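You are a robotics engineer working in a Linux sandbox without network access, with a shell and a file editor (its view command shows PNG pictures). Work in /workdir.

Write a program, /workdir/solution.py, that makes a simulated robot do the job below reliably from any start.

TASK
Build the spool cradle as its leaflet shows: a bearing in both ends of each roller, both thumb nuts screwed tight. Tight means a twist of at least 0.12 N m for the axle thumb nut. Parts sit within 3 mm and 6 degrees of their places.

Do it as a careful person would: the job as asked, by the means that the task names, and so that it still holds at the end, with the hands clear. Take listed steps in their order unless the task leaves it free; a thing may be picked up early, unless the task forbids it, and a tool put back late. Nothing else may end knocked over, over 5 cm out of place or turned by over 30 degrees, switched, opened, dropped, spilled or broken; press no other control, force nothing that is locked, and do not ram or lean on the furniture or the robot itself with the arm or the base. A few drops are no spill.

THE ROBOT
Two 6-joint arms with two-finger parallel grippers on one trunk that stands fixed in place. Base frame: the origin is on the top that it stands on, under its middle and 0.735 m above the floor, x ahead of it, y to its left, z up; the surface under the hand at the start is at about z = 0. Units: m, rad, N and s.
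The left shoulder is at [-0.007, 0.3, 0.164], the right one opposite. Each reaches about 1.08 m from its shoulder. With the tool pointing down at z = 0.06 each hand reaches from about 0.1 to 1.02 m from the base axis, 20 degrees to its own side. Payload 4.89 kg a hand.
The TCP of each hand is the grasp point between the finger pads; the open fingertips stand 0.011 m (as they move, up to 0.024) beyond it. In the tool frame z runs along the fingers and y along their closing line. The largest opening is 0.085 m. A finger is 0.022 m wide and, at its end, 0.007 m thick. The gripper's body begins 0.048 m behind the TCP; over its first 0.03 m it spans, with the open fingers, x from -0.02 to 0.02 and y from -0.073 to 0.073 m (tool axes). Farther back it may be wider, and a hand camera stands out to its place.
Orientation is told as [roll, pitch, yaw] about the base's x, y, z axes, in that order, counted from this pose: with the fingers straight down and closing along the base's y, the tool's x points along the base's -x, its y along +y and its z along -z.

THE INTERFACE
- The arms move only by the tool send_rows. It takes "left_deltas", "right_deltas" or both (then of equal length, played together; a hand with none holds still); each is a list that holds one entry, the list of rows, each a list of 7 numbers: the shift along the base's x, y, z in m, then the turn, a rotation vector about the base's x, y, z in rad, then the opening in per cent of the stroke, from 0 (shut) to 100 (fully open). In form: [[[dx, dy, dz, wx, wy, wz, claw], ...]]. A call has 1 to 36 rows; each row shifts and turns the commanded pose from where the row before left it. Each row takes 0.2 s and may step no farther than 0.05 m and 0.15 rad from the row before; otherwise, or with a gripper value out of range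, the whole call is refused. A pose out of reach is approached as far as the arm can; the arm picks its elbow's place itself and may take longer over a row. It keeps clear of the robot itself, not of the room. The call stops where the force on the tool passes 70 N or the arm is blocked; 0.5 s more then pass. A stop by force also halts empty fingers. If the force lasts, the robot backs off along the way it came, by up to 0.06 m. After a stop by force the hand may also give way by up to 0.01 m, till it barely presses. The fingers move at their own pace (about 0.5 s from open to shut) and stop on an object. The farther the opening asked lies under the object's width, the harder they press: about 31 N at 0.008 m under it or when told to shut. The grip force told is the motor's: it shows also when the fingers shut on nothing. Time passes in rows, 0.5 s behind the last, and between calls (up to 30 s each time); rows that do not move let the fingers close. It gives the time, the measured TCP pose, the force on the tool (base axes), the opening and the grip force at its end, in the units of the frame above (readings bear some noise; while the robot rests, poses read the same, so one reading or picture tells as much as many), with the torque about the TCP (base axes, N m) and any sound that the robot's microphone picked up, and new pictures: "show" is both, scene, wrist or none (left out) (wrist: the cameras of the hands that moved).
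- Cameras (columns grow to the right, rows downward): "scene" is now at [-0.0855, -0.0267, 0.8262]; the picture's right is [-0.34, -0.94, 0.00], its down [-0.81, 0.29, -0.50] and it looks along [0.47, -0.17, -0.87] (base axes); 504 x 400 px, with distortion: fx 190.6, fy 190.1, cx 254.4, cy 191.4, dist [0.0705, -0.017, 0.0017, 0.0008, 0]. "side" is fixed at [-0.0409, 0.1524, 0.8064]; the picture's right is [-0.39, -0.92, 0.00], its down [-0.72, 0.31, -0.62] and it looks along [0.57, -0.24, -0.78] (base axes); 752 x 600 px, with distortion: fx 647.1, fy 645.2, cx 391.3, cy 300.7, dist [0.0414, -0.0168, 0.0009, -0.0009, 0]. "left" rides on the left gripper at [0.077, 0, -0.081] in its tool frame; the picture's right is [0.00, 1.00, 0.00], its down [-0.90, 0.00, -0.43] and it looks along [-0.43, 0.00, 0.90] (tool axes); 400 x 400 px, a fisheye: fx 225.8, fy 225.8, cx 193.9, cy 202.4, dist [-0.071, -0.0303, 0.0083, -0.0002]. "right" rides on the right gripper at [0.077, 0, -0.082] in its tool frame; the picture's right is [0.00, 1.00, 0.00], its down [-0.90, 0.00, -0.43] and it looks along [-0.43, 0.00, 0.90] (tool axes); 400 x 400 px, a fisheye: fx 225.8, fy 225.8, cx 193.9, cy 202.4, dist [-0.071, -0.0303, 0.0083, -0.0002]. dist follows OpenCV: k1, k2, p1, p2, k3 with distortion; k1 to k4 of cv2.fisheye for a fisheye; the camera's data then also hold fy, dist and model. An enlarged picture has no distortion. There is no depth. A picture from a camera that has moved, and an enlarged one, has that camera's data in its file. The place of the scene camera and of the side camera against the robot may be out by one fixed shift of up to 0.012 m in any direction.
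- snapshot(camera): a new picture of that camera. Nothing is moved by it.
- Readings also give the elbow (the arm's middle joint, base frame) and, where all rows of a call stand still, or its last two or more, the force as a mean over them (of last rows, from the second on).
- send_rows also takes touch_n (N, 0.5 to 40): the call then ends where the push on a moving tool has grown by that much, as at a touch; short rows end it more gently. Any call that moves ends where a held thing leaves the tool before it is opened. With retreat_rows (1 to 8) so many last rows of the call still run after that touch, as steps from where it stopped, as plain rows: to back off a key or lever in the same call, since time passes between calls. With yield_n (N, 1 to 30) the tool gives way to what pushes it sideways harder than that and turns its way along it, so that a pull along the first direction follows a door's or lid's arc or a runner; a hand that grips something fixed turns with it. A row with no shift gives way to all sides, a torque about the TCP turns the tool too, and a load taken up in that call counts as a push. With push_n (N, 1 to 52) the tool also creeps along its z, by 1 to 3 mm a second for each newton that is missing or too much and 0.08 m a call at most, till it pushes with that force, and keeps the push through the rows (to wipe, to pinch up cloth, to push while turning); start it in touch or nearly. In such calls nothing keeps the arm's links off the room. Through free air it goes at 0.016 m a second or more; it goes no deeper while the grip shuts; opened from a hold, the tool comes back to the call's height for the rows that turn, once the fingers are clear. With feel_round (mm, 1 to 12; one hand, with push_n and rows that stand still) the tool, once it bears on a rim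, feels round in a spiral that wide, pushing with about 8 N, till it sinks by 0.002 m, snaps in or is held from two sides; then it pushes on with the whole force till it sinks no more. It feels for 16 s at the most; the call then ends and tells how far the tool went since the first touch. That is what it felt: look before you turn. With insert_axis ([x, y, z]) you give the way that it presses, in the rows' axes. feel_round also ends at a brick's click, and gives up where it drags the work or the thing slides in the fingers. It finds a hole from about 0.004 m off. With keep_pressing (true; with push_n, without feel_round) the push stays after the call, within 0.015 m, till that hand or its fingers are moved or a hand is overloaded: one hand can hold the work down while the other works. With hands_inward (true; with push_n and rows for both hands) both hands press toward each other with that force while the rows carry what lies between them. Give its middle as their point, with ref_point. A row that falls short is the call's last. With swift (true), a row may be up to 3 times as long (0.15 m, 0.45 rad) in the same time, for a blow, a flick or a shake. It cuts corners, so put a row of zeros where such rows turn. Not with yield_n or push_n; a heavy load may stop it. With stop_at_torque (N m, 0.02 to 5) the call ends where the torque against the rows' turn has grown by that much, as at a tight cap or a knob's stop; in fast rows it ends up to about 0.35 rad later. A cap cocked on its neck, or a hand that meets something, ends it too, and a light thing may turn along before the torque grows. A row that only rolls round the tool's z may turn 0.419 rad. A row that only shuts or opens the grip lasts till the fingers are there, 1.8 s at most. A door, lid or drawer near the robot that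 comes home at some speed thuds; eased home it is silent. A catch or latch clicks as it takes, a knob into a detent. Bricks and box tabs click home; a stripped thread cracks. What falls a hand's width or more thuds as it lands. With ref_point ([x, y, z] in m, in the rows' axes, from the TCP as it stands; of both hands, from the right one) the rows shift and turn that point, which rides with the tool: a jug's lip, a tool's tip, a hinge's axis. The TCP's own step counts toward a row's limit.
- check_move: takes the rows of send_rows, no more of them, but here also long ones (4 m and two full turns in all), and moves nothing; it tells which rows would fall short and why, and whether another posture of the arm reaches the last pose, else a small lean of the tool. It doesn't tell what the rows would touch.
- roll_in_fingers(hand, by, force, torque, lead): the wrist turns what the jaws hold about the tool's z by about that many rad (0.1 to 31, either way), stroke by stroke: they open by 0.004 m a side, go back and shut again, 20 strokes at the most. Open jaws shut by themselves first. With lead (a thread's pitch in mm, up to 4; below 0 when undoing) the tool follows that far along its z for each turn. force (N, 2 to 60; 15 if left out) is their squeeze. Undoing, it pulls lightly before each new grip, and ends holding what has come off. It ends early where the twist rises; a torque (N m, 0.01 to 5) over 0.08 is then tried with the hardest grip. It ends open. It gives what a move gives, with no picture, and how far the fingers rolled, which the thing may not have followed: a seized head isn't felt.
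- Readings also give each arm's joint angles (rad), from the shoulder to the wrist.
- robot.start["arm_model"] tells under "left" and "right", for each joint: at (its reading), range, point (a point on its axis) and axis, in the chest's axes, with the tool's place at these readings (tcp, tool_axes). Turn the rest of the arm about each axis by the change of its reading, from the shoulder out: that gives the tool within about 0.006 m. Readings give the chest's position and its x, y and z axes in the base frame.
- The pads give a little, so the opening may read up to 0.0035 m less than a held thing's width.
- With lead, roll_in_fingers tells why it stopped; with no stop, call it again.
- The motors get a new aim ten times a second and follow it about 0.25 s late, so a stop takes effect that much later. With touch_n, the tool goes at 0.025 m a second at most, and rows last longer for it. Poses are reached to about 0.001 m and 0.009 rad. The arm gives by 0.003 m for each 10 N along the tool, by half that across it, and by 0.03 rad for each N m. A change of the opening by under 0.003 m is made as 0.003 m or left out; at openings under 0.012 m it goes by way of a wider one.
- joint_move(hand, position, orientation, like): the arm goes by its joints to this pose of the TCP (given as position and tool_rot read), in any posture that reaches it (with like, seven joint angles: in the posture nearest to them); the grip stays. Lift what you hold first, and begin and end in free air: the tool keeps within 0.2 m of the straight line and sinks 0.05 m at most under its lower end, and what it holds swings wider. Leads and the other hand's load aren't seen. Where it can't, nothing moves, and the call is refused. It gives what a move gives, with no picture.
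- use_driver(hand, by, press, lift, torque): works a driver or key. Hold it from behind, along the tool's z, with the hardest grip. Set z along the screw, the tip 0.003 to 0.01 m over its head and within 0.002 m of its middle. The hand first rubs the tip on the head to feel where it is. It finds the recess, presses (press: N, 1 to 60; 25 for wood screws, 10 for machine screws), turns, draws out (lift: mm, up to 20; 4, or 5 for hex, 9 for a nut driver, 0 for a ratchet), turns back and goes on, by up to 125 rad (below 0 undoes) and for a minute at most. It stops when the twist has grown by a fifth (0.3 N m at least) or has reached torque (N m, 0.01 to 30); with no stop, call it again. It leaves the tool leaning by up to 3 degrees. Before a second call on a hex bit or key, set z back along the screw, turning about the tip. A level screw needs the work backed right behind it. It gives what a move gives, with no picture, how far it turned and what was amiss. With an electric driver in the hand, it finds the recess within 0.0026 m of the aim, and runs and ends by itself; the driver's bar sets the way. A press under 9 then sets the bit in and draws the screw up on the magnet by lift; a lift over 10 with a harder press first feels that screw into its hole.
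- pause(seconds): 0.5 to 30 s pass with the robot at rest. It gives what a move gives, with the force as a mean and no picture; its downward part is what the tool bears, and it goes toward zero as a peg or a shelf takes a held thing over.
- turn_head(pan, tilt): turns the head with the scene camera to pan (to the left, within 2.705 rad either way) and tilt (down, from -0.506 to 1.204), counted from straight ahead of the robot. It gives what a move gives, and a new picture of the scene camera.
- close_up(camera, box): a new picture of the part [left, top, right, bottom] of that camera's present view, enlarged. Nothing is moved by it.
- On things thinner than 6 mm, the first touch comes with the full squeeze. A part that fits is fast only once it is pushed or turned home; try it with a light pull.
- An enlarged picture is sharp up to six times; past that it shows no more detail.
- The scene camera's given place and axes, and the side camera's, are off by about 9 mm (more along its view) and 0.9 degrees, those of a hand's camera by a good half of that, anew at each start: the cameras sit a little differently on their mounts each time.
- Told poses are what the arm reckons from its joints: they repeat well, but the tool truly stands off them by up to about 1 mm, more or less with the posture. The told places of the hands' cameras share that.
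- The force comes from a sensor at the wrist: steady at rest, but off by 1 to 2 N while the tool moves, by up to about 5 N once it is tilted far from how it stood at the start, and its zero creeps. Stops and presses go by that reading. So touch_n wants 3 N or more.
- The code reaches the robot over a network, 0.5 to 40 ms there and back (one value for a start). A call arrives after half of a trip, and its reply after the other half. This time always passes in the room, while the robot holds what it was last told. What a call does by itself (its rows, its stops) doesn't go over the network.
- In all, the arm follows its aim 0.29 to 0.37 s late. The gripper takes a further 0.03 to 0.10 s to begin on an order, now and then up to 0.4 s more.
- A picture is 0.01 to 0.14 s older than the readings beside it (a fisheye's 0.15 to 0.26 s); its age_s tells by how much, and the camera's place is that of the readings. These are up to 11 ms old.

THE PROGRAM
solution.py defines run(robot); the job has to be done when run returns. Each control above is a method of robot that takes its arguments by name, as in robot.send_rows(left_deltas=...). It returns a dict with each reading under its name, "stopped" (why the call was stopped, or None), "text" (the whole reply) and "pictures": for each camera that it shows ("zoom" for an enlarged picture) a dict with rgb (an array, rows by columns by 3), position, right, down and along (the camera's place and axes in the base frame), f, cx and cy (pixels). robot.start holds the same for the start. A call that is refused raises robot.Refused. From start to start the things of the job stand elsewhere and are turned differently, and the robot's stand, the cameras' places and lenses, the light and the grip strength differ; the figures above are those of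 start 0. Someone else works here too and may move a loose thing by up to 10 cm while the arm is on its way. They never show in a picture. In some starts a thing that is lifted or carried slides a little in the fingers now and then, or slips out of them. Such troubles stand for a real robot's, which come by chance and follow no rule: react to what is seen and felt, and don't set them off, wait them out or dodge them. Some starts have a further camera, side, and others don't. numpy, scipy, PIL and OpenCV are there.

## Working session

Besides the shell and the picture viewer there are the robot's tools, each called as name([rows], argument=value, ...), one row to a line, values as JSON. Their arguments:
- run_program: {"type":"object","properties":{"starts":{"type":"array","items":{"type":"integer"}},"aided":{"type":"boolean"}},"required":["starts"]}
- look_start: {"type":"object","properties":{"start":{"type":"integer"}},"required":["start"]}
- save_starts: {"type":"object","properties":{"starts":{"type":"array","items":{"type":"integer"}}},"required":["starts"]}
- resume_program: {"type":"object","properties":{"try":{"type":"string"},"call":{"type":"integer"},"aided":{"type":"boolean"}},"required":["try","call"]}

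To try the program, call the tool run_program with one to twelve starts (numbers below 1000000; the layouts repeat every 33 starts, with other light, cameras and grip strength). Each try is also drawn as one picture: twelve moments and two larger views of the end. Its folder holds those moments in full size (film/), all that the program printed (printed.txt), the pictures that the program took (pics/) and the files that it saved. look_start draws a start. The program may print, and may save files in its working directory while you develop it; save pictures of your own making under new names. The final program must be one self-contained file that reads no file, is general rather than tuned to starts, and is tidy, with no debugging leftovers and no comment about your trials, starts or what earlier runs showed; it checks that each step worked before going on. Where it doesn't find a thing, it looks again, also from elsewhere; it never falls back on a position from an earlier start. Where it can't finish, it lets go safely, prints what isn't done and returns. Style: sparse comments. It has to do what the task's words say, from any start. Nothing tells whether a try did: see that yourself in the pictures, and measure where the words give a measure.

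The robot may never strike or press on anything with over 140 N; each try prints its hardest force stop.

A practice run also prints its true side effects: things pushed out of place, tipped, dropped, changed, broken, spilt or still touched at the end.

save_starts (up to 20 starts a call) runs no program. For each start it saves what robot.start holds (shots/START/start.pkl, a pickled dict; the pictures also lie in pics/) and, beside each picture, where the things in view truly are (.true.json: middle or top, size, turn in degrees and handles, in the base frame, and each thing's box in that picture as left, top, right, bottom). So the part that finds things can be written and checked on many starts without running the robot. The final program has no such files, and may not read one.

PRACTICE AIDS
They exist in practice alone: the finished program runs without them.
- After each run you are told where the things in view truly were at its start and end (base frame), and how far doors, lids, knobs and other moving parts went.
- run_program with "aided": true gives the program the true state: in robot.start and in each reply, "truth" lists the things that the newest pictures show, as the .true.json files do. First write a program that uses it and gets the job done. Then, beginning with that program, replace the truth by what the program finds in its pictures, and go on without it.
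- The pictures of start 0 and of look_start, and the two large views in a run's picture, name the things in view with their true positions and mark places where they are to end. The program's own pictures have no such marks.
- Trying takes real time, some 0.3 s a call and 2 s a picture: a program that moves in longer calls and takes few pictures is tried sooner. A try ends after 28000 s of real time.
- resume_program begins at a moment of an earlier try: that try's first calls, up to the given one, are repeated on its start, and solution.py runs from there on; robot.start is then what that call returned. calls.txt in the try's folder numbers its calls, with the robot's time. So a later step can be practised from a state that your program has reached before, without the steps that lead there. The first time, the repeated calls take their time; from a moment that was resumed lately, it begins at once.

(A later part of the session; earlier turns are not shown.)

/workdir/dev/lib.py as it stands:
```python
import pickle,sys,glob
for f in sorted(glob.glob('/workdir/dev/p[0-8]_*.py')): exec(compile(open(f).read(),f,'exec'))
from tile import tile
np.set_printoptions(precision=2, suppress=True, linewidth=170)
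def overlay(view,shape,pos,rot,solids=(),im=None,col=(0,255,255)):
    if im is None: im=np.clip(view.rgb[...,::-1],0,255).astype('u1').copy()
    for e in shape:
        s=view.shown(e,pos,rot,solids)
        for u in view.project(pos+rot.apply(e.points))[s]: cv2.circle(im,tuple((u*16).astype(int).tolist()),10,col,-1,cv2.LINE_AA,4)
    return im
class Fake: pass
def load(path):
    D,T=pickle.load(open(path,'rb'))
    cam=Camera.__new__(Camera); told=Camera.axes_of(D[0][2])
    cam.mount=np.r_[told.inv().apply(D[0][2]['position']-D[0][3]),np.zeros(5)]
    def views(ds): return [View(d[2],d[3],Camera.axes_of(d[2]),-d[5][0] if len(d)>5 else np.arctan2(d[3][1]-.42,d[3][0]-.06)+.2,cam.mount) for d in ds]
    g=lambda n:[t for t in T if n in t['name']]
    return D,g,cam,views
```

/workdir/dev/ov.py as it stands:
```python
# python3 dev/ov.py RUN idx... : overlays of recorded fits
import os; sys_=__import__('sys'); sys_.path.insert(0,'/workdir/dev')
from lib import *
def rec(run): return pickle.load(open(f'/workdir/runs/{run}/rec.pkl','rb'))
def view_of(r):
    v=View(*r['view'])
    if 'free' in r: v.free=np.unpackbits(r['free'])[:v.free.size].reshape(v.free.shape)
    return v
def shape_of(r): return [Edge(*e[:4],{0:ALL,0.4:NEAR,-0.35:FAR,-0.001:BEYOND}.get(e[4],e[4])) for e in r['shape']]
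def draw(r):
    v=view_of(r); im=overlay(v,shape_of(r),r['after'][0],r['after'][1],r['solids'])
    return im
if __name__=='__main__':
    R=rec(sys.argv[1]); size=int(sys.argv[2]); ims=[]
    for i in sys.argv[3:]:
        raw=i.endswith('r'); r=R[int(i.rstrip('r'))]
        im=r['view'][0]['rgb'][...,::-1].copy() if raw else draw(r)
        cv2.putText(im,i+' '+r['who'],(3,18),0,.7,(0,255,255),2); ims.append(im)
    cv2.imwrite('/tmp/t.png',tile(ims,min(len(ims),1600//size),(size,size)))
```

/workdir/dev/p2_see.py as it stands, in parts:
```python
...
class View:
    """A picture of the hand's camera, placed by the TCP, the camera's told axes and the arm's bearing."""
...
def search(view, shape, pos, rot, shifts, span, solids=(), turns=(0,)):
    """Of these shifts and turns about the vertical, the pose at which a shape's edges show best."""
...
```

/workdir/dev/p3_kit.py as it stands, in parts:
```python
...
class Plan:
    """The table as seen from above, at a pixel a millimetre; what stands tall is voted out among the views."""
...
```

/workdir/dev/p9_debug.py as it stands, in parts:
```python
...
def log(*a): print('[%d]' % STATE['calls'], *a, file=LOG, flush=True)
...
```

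```bash
cd /workdir; for r in 018 019 020; do echo == $r; grep -v 'fit\|settle\|roomiest\|see_' runs/${r}_start1/log.txt | sed 's/aim \[[^]]*\]//; s/np.float64//; s/  */ /g; s/(left hand)//; s/; the commanded pose is now the measured one//' | cut -c1-210 | tail -14; done
```

```text
== 018
[330] truth [('frame', [0.459, -0.163, 0.055], -137.0), ('cheek', [0.459, -0.163, 0.094], -137.0), ('b nut', [0.434, -0.201, 0.111], -65.0), ('b nut', [0.253, -0.206, 0.007], 168.0), ('aflet', [0.404, -0.403, 0
[331] @ roll_in_fingers {'hand': 'left', 'by': 15, 'force': 20, 'torque': 0.2, 'lead': 1.25} ['fingers rolled: 14.992', 'strokes: 6'] [0.4315, -0.2015, 0.1246] [-0.4, -0.8, 0.0] [0.12, -0.06, 0.0] 0.0424
[332] truth [('frame', [0.47, -0.177, 0.055], -159.0), ('cheek', [0.47, -0.177, 0.094], -159.0), ('b nut', [0.432, -0.202, 0.108], 155.0), ('b nut', [0.253, -0.206, 0.007], 168.0), ('aflet', [0.404, -0.403, 0.1
[333] @ roll_in_fingers {'hand': 'left', 'by': 15, 'force': 20, 'torque': 0.2, 'lead': 1.25} ['fingers rolled: 14.992', 'strokes: 6'] [0.4311, -0.2011, 0.1244] [-0.6, -0.5, 0.3] [0.07, -0.09, 0.0] 0.0424
[334] truth [('frame', [0.475, -0.211, 0.055], 155.0), ('cheek', [0.475, -0.21, 0.095], 155.0), ('b nut', [0.431, -0.202, 0.107], 16.0), ('b nut', [0.253, -0.206, 0.007], 168.0), ('aflet', [0.4, -0.412, 0.133],
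[335] @ roll_in_fingers {'hand': 'left', 'by': 15, 'force': 20, 'torque': 0.2, 'lead': 1.25} ['fingers rolled: 14.992', 'strokes: 6'] [0.4322, -0.2005, 0.1264] [-0.3, -0.6, 1.1] [0.08, -0.05, 0.0] 0.0424
[336] truth [('frame', [0.394, -0.223, 0.055], 18.0), ('cheek', [0.394, -0.224, 0.095], 18.0), ('b nut', [0.433, -0.2, 0.107], -123.0), ('b nut', [0.253, -0.206, 0.007], 168.0), ('aflet', [0.4, -0.412, 0.133], 
[337] @ roll_in_fingers {'hand': 'left', 'by': 15, 'force': 20, 'torque': 0.2, 'lead': 1.25} ['fingers rolled: 14.992', 'strokes: 7'] [0.4344, -0.2005, 0.128] [-0.9, -0.3, -0.2] [0.04, -0.12, 0.01] 0.0424
[338] truth [('frame', [0.447, -0.156, 0.055], -120.0), ('cheek', [0.447, -0.155, 0.094], -120.0), ('b nut', [0.434, -0.199, 0.107], 98.0), ('b nut', [0.253, -0.206, 0.007], 168.0), ('aflet', [0.4, -0.412, 0.13
[339] @ roll_in_fingers {'hand': 'left', 'by': 15, 'force': 20, 'torque': 0.2, 'lead': 1.25} ['fingers rolled: 14.992', 'strokes: 7'] [0.4349, -0.1996, 0.1327] [-0.5, 0.0, -0.2] [0.01, -0.08, 0.01] 0.0424
[340] truth [('frame', [0.453, -0.24, 0.055], 102.0), ('cheek', [0.453, -0.241, 0.095], 102.0), ('b nut', [0.435, -0.199, 0.107], -41.0), ('b nut', [0.253, -0.206, 0.007], 168.0), ('aflet', [0.4, -0.412, 0.133]
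[341] >> screw_on [-44. 10. 99.]
[346] lower 0.0273 5 -> 0.0278 pos [ 251.9 -206.5 27.8] F [-0.9 -0.3 0.7] open 41.6 
[352] !! the frame is not where it was
== 019
[355] @ send_rows {'push_n': 9, 'stop_at_torque': 0.2} ['stopped in row 4 : the torque grew by the amount asked'] [0.4332, -0.2008, 0.1197] [-0.8, -0.3, 1.6] [0.16, 0.08, -0.04] 0.032
[355] m {'yaw': (-2.795899302348591), 'rest': 0, 'push_n': 9, 'stop_at_torque': 0.2} pos [ 433.2 -200.8 119.7] F [-0.8 -0.3 1.6] open 32.0 stopped in row T [160. 80. -40.] yaw 1.46
[356] truth [('frame', [0.444, -0.235, 0.055], 85.0), ('b nut', [0.437, -0.191, 0.112], -86.0)]
[357] m {'yaw': (1.3641920133122427), 'rest': 2, 'push_n': 9} pos [ 433. -201.4 119.4] F [-1.5 -0.8 7.6] open 32.0 T [160. 150. 130.] yaw 1.38
[358] truth [('frame', [0.44, -0.237, 0.055], 80.0), ('b nut', [0.438, -0.191, 0.111], -91.0)]
[359] m {'yaw': (1.2752470213452878), 'rest': 2, 'push_n': 9} pos [ 433.2 -201.6 119.3] F [-3.1 -2.4 8.2] open 32.0 T [260. 200. 140.] yaw 1.27
[360] truth [('frame', [0.437, -0.237, 0.055], 74.0), ('b nut', [0.439, -0.192, 0.111], -97.0)]
[361] m {'yaw': (1.1702470213452876), 'rest': 2, 'push_n': 9} pos [ 433.4 -201.4 119.2] F [-2.4 0.8 10.4] open 32.0 T [200. 130. 190.] yaw 1.17
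[362] truth [('frame', [0.434, -0.237, 0.055], 69.0), ('b nut', [0.44, -0.192, 0.111], -103.0)]
[363] m {'yaw': (1.0742645233202883), 'rest': 2, 'push_n': 9} pos [ 432.9 -201.6 119.3] F [-2. -2.3 8.8] open 32.0 T [220. 240. 130.] yaw 1.07
[364] truth [('frame', [0.43, -0.237, 0.055], 63.0), ('b nut', [0.441, -0.193, 0.111], -109.0)]
[365] m {'opening': 0.038, 'rest': 2} pos [ 432.5 -201.5 119.5] F [-0.3 -0.7 0. ] open 37.6 T [ 90. -60. 0.] yaw 1.07
[366] >> screw_on [-44. 10. 99.]
[367] !! the hand did not get through (out of reach)
== 020
[419] lower 0.1100 5 [ -0. -0. -23.7] -> 0.1091 pos [ 431. -200. 132.7] F [-1.4 -0.2 -0.4] open 26.8 
[420] m {'rest': 3, 'push_n': 40} pos [ 432.3 -201.1 121.3] F [-7.8 2.7 25.2] open 26.8 T [-40. -50. -40.] yaw 1.80
[421] m {'yaw': (-0.5027730671067507), 'push_n': 40} pos [ 440.4 -203.9 100. ] F [ 4.2 -2.4 29.9] open 65.3 T [-760. 380. 220.] yaw -0.48
[422] m {'yaw': (-2.7844856258915476), 'push_n': 40} pos [ 435.4 -202.5 91.8] F [-9.7 -1.6 40.9] open 72.0 T [1940. 700. 550.] yaw -2.79
[423] truth [('frame', [0.392, -0.214, 0.055], 50.0), ('b nut', [0.413, -0.174, 0.106], -101.0)]
[425] @ send_rows {} ['stopped in row 4 : the held thing left the tool'] [0.4373, -0.2013, 0.1025] [0.3, -1.1, 0.6] [0.13, -0.23, 0.1] 0.048
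[428] lower 0.1100 5 [ -0. -0. -23.7] -> 0.1106 pos [ 430.2 -197.6 133.9] F [-0.9 -0.7 -1.1] open 30.8 
[429] m {'rest': 3, 'push_n': 50} pos [ 433.8 -201. 110.2] F [-1. -0.9 -0.2] open 30.8 T [ 130. -140. 40.] yaw 1.80
[430] m {'yaw': (-0.4967368378902135), 'push_n': 50} pos [ 446.3 -213.4 89.8] F [ 9.9 -12.6 55.9] open 51.6 T [-1110. 1870. 920.] yaw -0.47
[431] m {'yaw': (-2.76658141569408), 'push_n': 50} pos [ 435.7 -203.3 100.9] F [-11.5 2.7 47.4] open 28.9 T [2180. 10. 620.] yaw -2.79
[432] truth [('frame', [0.397, -0.149, 0.055], -16.0), ('b nut', [0.442, -0.152, 0.106], -167.0)]
[435] >> screw_on [-44. 10. 99.]
[440] lower 0.0273 5 -> 0.0270 pos [ 253.3 -206.1 27. ] F [-0.6 -0.5 0.9] open 40.8 
[446] !! the frame is not where it was
```

```bash
cd /workdir; sed -n '/^\[9[4-9]\]/,/^\[104\]/p' runs/028_start11/log.txt | sed 's/np.float64//; s/  */ /g' | cut -c1-200 | head -12; grep -n 'leaning' runs/028_start11/log.txt | cut -c1-150; sed -n 103,108p runs/028_start11/calls.txt | cut -c1-250; ls runs/028_start11 runs/028_start11/film | head -40 | tr '\n' ' '; for d in runs/028*; do echo -n "$d: "; grep 'see_held ->' $d/log.txt | sed 's/.*None (\([a-z]*\)[a-z ]* \[ *[^ ]* *[^ ]* *\([^ ]*\) *\].*/\1\2/' | tr '\n' ' '; echo; done
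```

```text
[94] @ send_rows {} ['stopped in row 4 (left hand): the held thing left the tool; the commanded pose is now the measured one'] [0.4053, -0.1113, 0.1037] [0.1, -0.3, -0.6] [0.05, -0.01, 0.02] 0.0135
[94] press [ 403.3 -110.9 78. ] [ -0. -0. -23.7] -> 0.0771 pos [ 405.3 -111.3 103.7] aim [ 405.3 -111.3 103.7] F [ 0.1 -0.3 -0.6] open 13.5 stopped in row
[95] leaning [ 403.3 -110.9 18. ] -> [1.6011, [-599.7 -18.2 0. ], [ 10. 0. -23.7]] 
[97] settle [ 403.3 -110.9 128. ] 1.6011 [-599.7 -18.2 0. ] -> None pos [ 403.1 -105.3 153.2] aim [ 403.1 -105.7 153.2] F [-1. -0.2 -0.1] open 13.5 
[98] m {'step': 0.004, 'rest': 2, 'touch_n': 35.0} pos [ 403.2 -105.5 123.2] aim [ 403.1 -105.7 123.2] F [ 0.3 -1.5 0. ] open 13.5 T [180. -20. -20.] yaw 1.60
[99] m {'step': 0.004, 'rest': 2, 'touch_n': 35.0} pos [ 404.2 -105.6 102.1] aim [ 403.1 -105.7 93.2] F [-3.8 1.1 18. ] open 13.5 T [ -60. -190. 80.] yaw 1.60
[100] m {'step': 0.004, 'rest': 2, 'touch_n': 35.0} pos [ 403.7 -105.5 101.2] aim [ 403.1 -105.7 101.2] F [-1.2 -1.1 -0.1] open 18.5 stopped in row T [ 110. -200. 90.] yaw 1.59
[101] m {'step': 0.004, 'rest': 2, 'touch_n': 35.0} pos [ 403.4 -105.6 100.3] aim [ 403.1 -105.7 100.3] F [-0.7 -0.4 4.7] open 10.6 stopped in row T [ 120. -130. 50.] yaw 1.60
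[102] m {'step': 0.004, 'rest': 2, 'touch_n': 35.0} pos [ 403.8 -106.2 98.8] aim [ 403.1 -105.7 98.8] F [-0.6 -1.4 2.9] open 13.2 stopped in row T [ 20. -50. -10.] yaw 1.60
[103] m {'step': 0.004, 'rest': 2, 'touch_n': 35.0} pos [ 404.1 -106.2 98.7] aim [ 403.1 -105.7 98.7] F [ 0.1 -2.2 5.2] open 13.2 stopped in row T [ 80. -70. 90.] yaw 1.60
[104] @ send_rows {'touch_n': 35.0} ['stopped in row 2 (left hand): the held thing left the tool; the commanded pose is now the measured one'] [0.4043, -0.106, 0.0983] [-1.1, -0.9, 3.9] [0.15, -0.16, 
54:[95]    leaning [ 403.3 -110.9   18. ] -> [1.6011, [-599.7  -18.2    0. ], [ 10.    0.  -23.7]] 
84:[130]    leaning [ 414.9 -119.4   18. ] -> [1.6045, [-599.7  -20.2    0. ], [ 10.    0.  -23.7]] 
116:[165]    leaning [ 352.1 -180.8   18. ] -> [-3.7679, [-351.7 -486.1    0. ], [ 10.    0.  -23.7]] 
103 174.9 s send_rows
104 176.0 s send_rows
105 177.7 s send_rows
106 179.7 s send_rows
107 180.7 s send_rows
108 182.5 s send_rows
runs/028_start11: calls.txt film film.png log.txt pics printed.txt rec.pkl solution.py state_127.pkl state_141.pkl state_177.pkl state_194.pkl state_215.pkl state_244.pkl state_279.pkl state_298.pkl state_31.pkl state_315.pkl state_334.pkl state_351.pkl state_470.pkl state_48.pkl state_69.pkl  runs/028_start11/film: 00_0s.png 01_47s.png 02_91s.png 03_134s.png 04_190s.png 05_271s.png 06_375s.png 07_534s.png 08_735s.png 09_859s.png 10_1006s.png 11_1095s.png runs/028_start10: bearing-22.9 bearing-22.6 roller-80.6 roller-80. bearing-22.9 bearing-22.9 spacer-24.2 spacer-25.6 spacer-24.5 
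runs/028_start11: bearing-22.6 bearing-22.4 roller-80.5 roller-80.2 bearing-23.3 bearing-23. spacer-25.6 spacer-24.9 cheek-21.3 thumb-26.7 thumb-27.7 
runs/028_start2: bearing-22.5 bearing-23. roller-80.8 roller-80.7 bearing-23. bearing-22.8 spacer-25.1 spacer-25.6 cheek-20.9 thumb-27.1 thumb-27.7 
runs/028_start5: bearing-22.7 bearing-22.7 roller-80.4 roller-80.1 bearing-22.9 bearing-22.7 spacer-24.9 spacer-25.2 cheek-20.9 thumb-27.1 thumb-26.6 
runs/028_start6: bearing-22.7 bearing-22.7 roller-80.3 roller-80.2 bearing-22.4 bearing-23.2 spacer-25.8 spacer-25.1 cheek-21. thumb-27.8 thumb-27.9 
runs/028_start7: bearing-22.6 bearing-22.4 roller-79.8 roller-80.3 bearing-22.2 bearing-23. spacer-25.7 spacer-25.5 cheek-20.7 thumb-27.3 thumb-27.4 
runs/028_start8: bearing-22.3 bearing-22. roller-80.8 roller-80. bearing-23.5 bearing-22.2 spacer-25.6 spacer-25.4 cheek-21.1 thumb-27.1 thumb-28. 
runs/028_start9: bearing-22.6 bearing-21.8 roller-78.6 roller-80.6 bearing-23.2 bearing-22.9 spacer-24.9 spacer-25.6 cheek-21.1 thumb-27.5 thumb-27. 
```

```bash
cd /workdir; cat > dev/pr.py <<'E'
import re,sys,glob,numpy as np
for d in sorted(glob.glob('/workdir/runs/%s*/log.txt'%sys.argv[1])):
    row=[];out=[]
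    for l in open(d):
        m=re.search(r" m (\{.*?\}) pos \[(.*?)\].*F \[(.*?)\] open (\S+)",l)
        if m and 'touch_n' in m[1]: row.append('%.0f:%.0f%s'%(float(m[2].split()[-1]),float(m[3].split()[-1]),'!' if 'stopped' in l else ''))
        elif ' press ' in l: out.append(' '.join(row)+' >'+re.search(r'-> (\S+)',l)[1][3:]); row=[]
    print(d.split('/')[-2][4:],' | '.join(out))
E
python3 dev/pr.py 028; grep -m2 -h 'as much' runs/028_start11/*.txt | cut -c1-200
```

```text
start10 130:2! 130:3! 108:16 102:17 >781 | 123:1 100:19 69:18 44:28 43:39 >182 | 124:23 101:24 >776 | 124:-1 103:20 77:28 46:28 43:38 43:47 >179 | 130:2! 129:-0! 109:15 107:24 107:33 >834 | 121:15 107:27 107:38 >834
start11 134:4! 128:0! 116:29 101:27 >771 | 123:0 102:18 101:-0! 100:5! 99:3! 99:5! 98:4! 99:8! 98:11! 98:5! 97:9! 98:7! 97:5! 97:5! 97:6! >720 | 123:-0 98:9 75:28 46:29 43:37 43:46 >177 | 129:3! 114:27 102:27 >780 | 123:0 103:19 80:33 50:32 43:42 42:50 >174 | 127:29 106:36 106:45 >828 | 129:31 114:2! 113:23 113:48 114:4! 113:23 113:46 113:6! 112:25 107:34 107:43 >832
start2 128:31 102:29 >779 | 123:1 104:25 75:30 46:31 43:41 44:6! >189 | 124:23 101:22 >776 | 124:0 103:22 74:23 44:24 44:35 >184 | 130:4! 130:5! 111:23 107:30 107:41 >834 | 124:22 107:34 107:43 >833
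start5 130:2! 114:29 102:29 >779 | 123:2 103:27 75:29 45:31 43:43 43:52 >181 | 126:26 102:26 >778 | 124:0 103:26 74:26 44:25 44:37 >185 | 130:2! 129:-0! 111:15 107:26 107:36 >833 | 121:18 107:24 107:34 >833
start6 120:14 102:14 >786 | 123:-0 99:14 69:13 44:23 44:34 >183 | 129:0! 114:23 101:23 >774 | 123:-1 102:21 76:28 46:28 44:37 44:3! >190 | 124:19 107:27 107:37 >836 | 130:34 107:43 108:3! >838
start7 127:28 102:27 >778 | 124:1 103:21 77:31 48:32 43:41 44:6! >190 | 129:-0! 114:22 102:23 >779 | 124:0 103:20 75:25 45:25 43:33 43:41 >176 | 129:0! 110:14 107:24 107:31 >829 | 129:32 107:2! 107:9 >829
start8 130:0! 110:18 102:18 >781 | 123:2 101:21 72:21 44:27 44:39 >186 | 120:12 102:13 >779 | 123:-0 98:12 69:13 44:24 44:36 >186 | 127:28 107:38 107:50 >835 | 127:25 107:35 107:45 >834
start9 126:26 102:25 >780 | 123:0 103:24 75:28 45:28 45:42 >195 | 124:24 102:24 >782 | 124:0 103:21 74:24 44:25 44:35 >189 | 131:2! 131:2! 115:27 108:39 108:51 >839 | 124:22 108:32 108:44 >839
```

```bash
cd /workdir; cat > /tmp/a.py <<'E'
import sys; sys.path.insert(0,'/workdir/dev')
from ov import *
R=rec('028_start6'); S=[r for r in R if r['who']=='survey']
ims=[]
for r in S[-2:]:
    views=[View(*v) for v in r['views']]
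    p=Plan(views,0.099); ims.append(np.clip(p.rgb[::-1,:,::-1]*110,0,255).astype('u1'))
cv2.imwrite('/tmp/t.png',np.hstack(ims))
E
python3 /tmp/a.py
```

```text
(no output)
```

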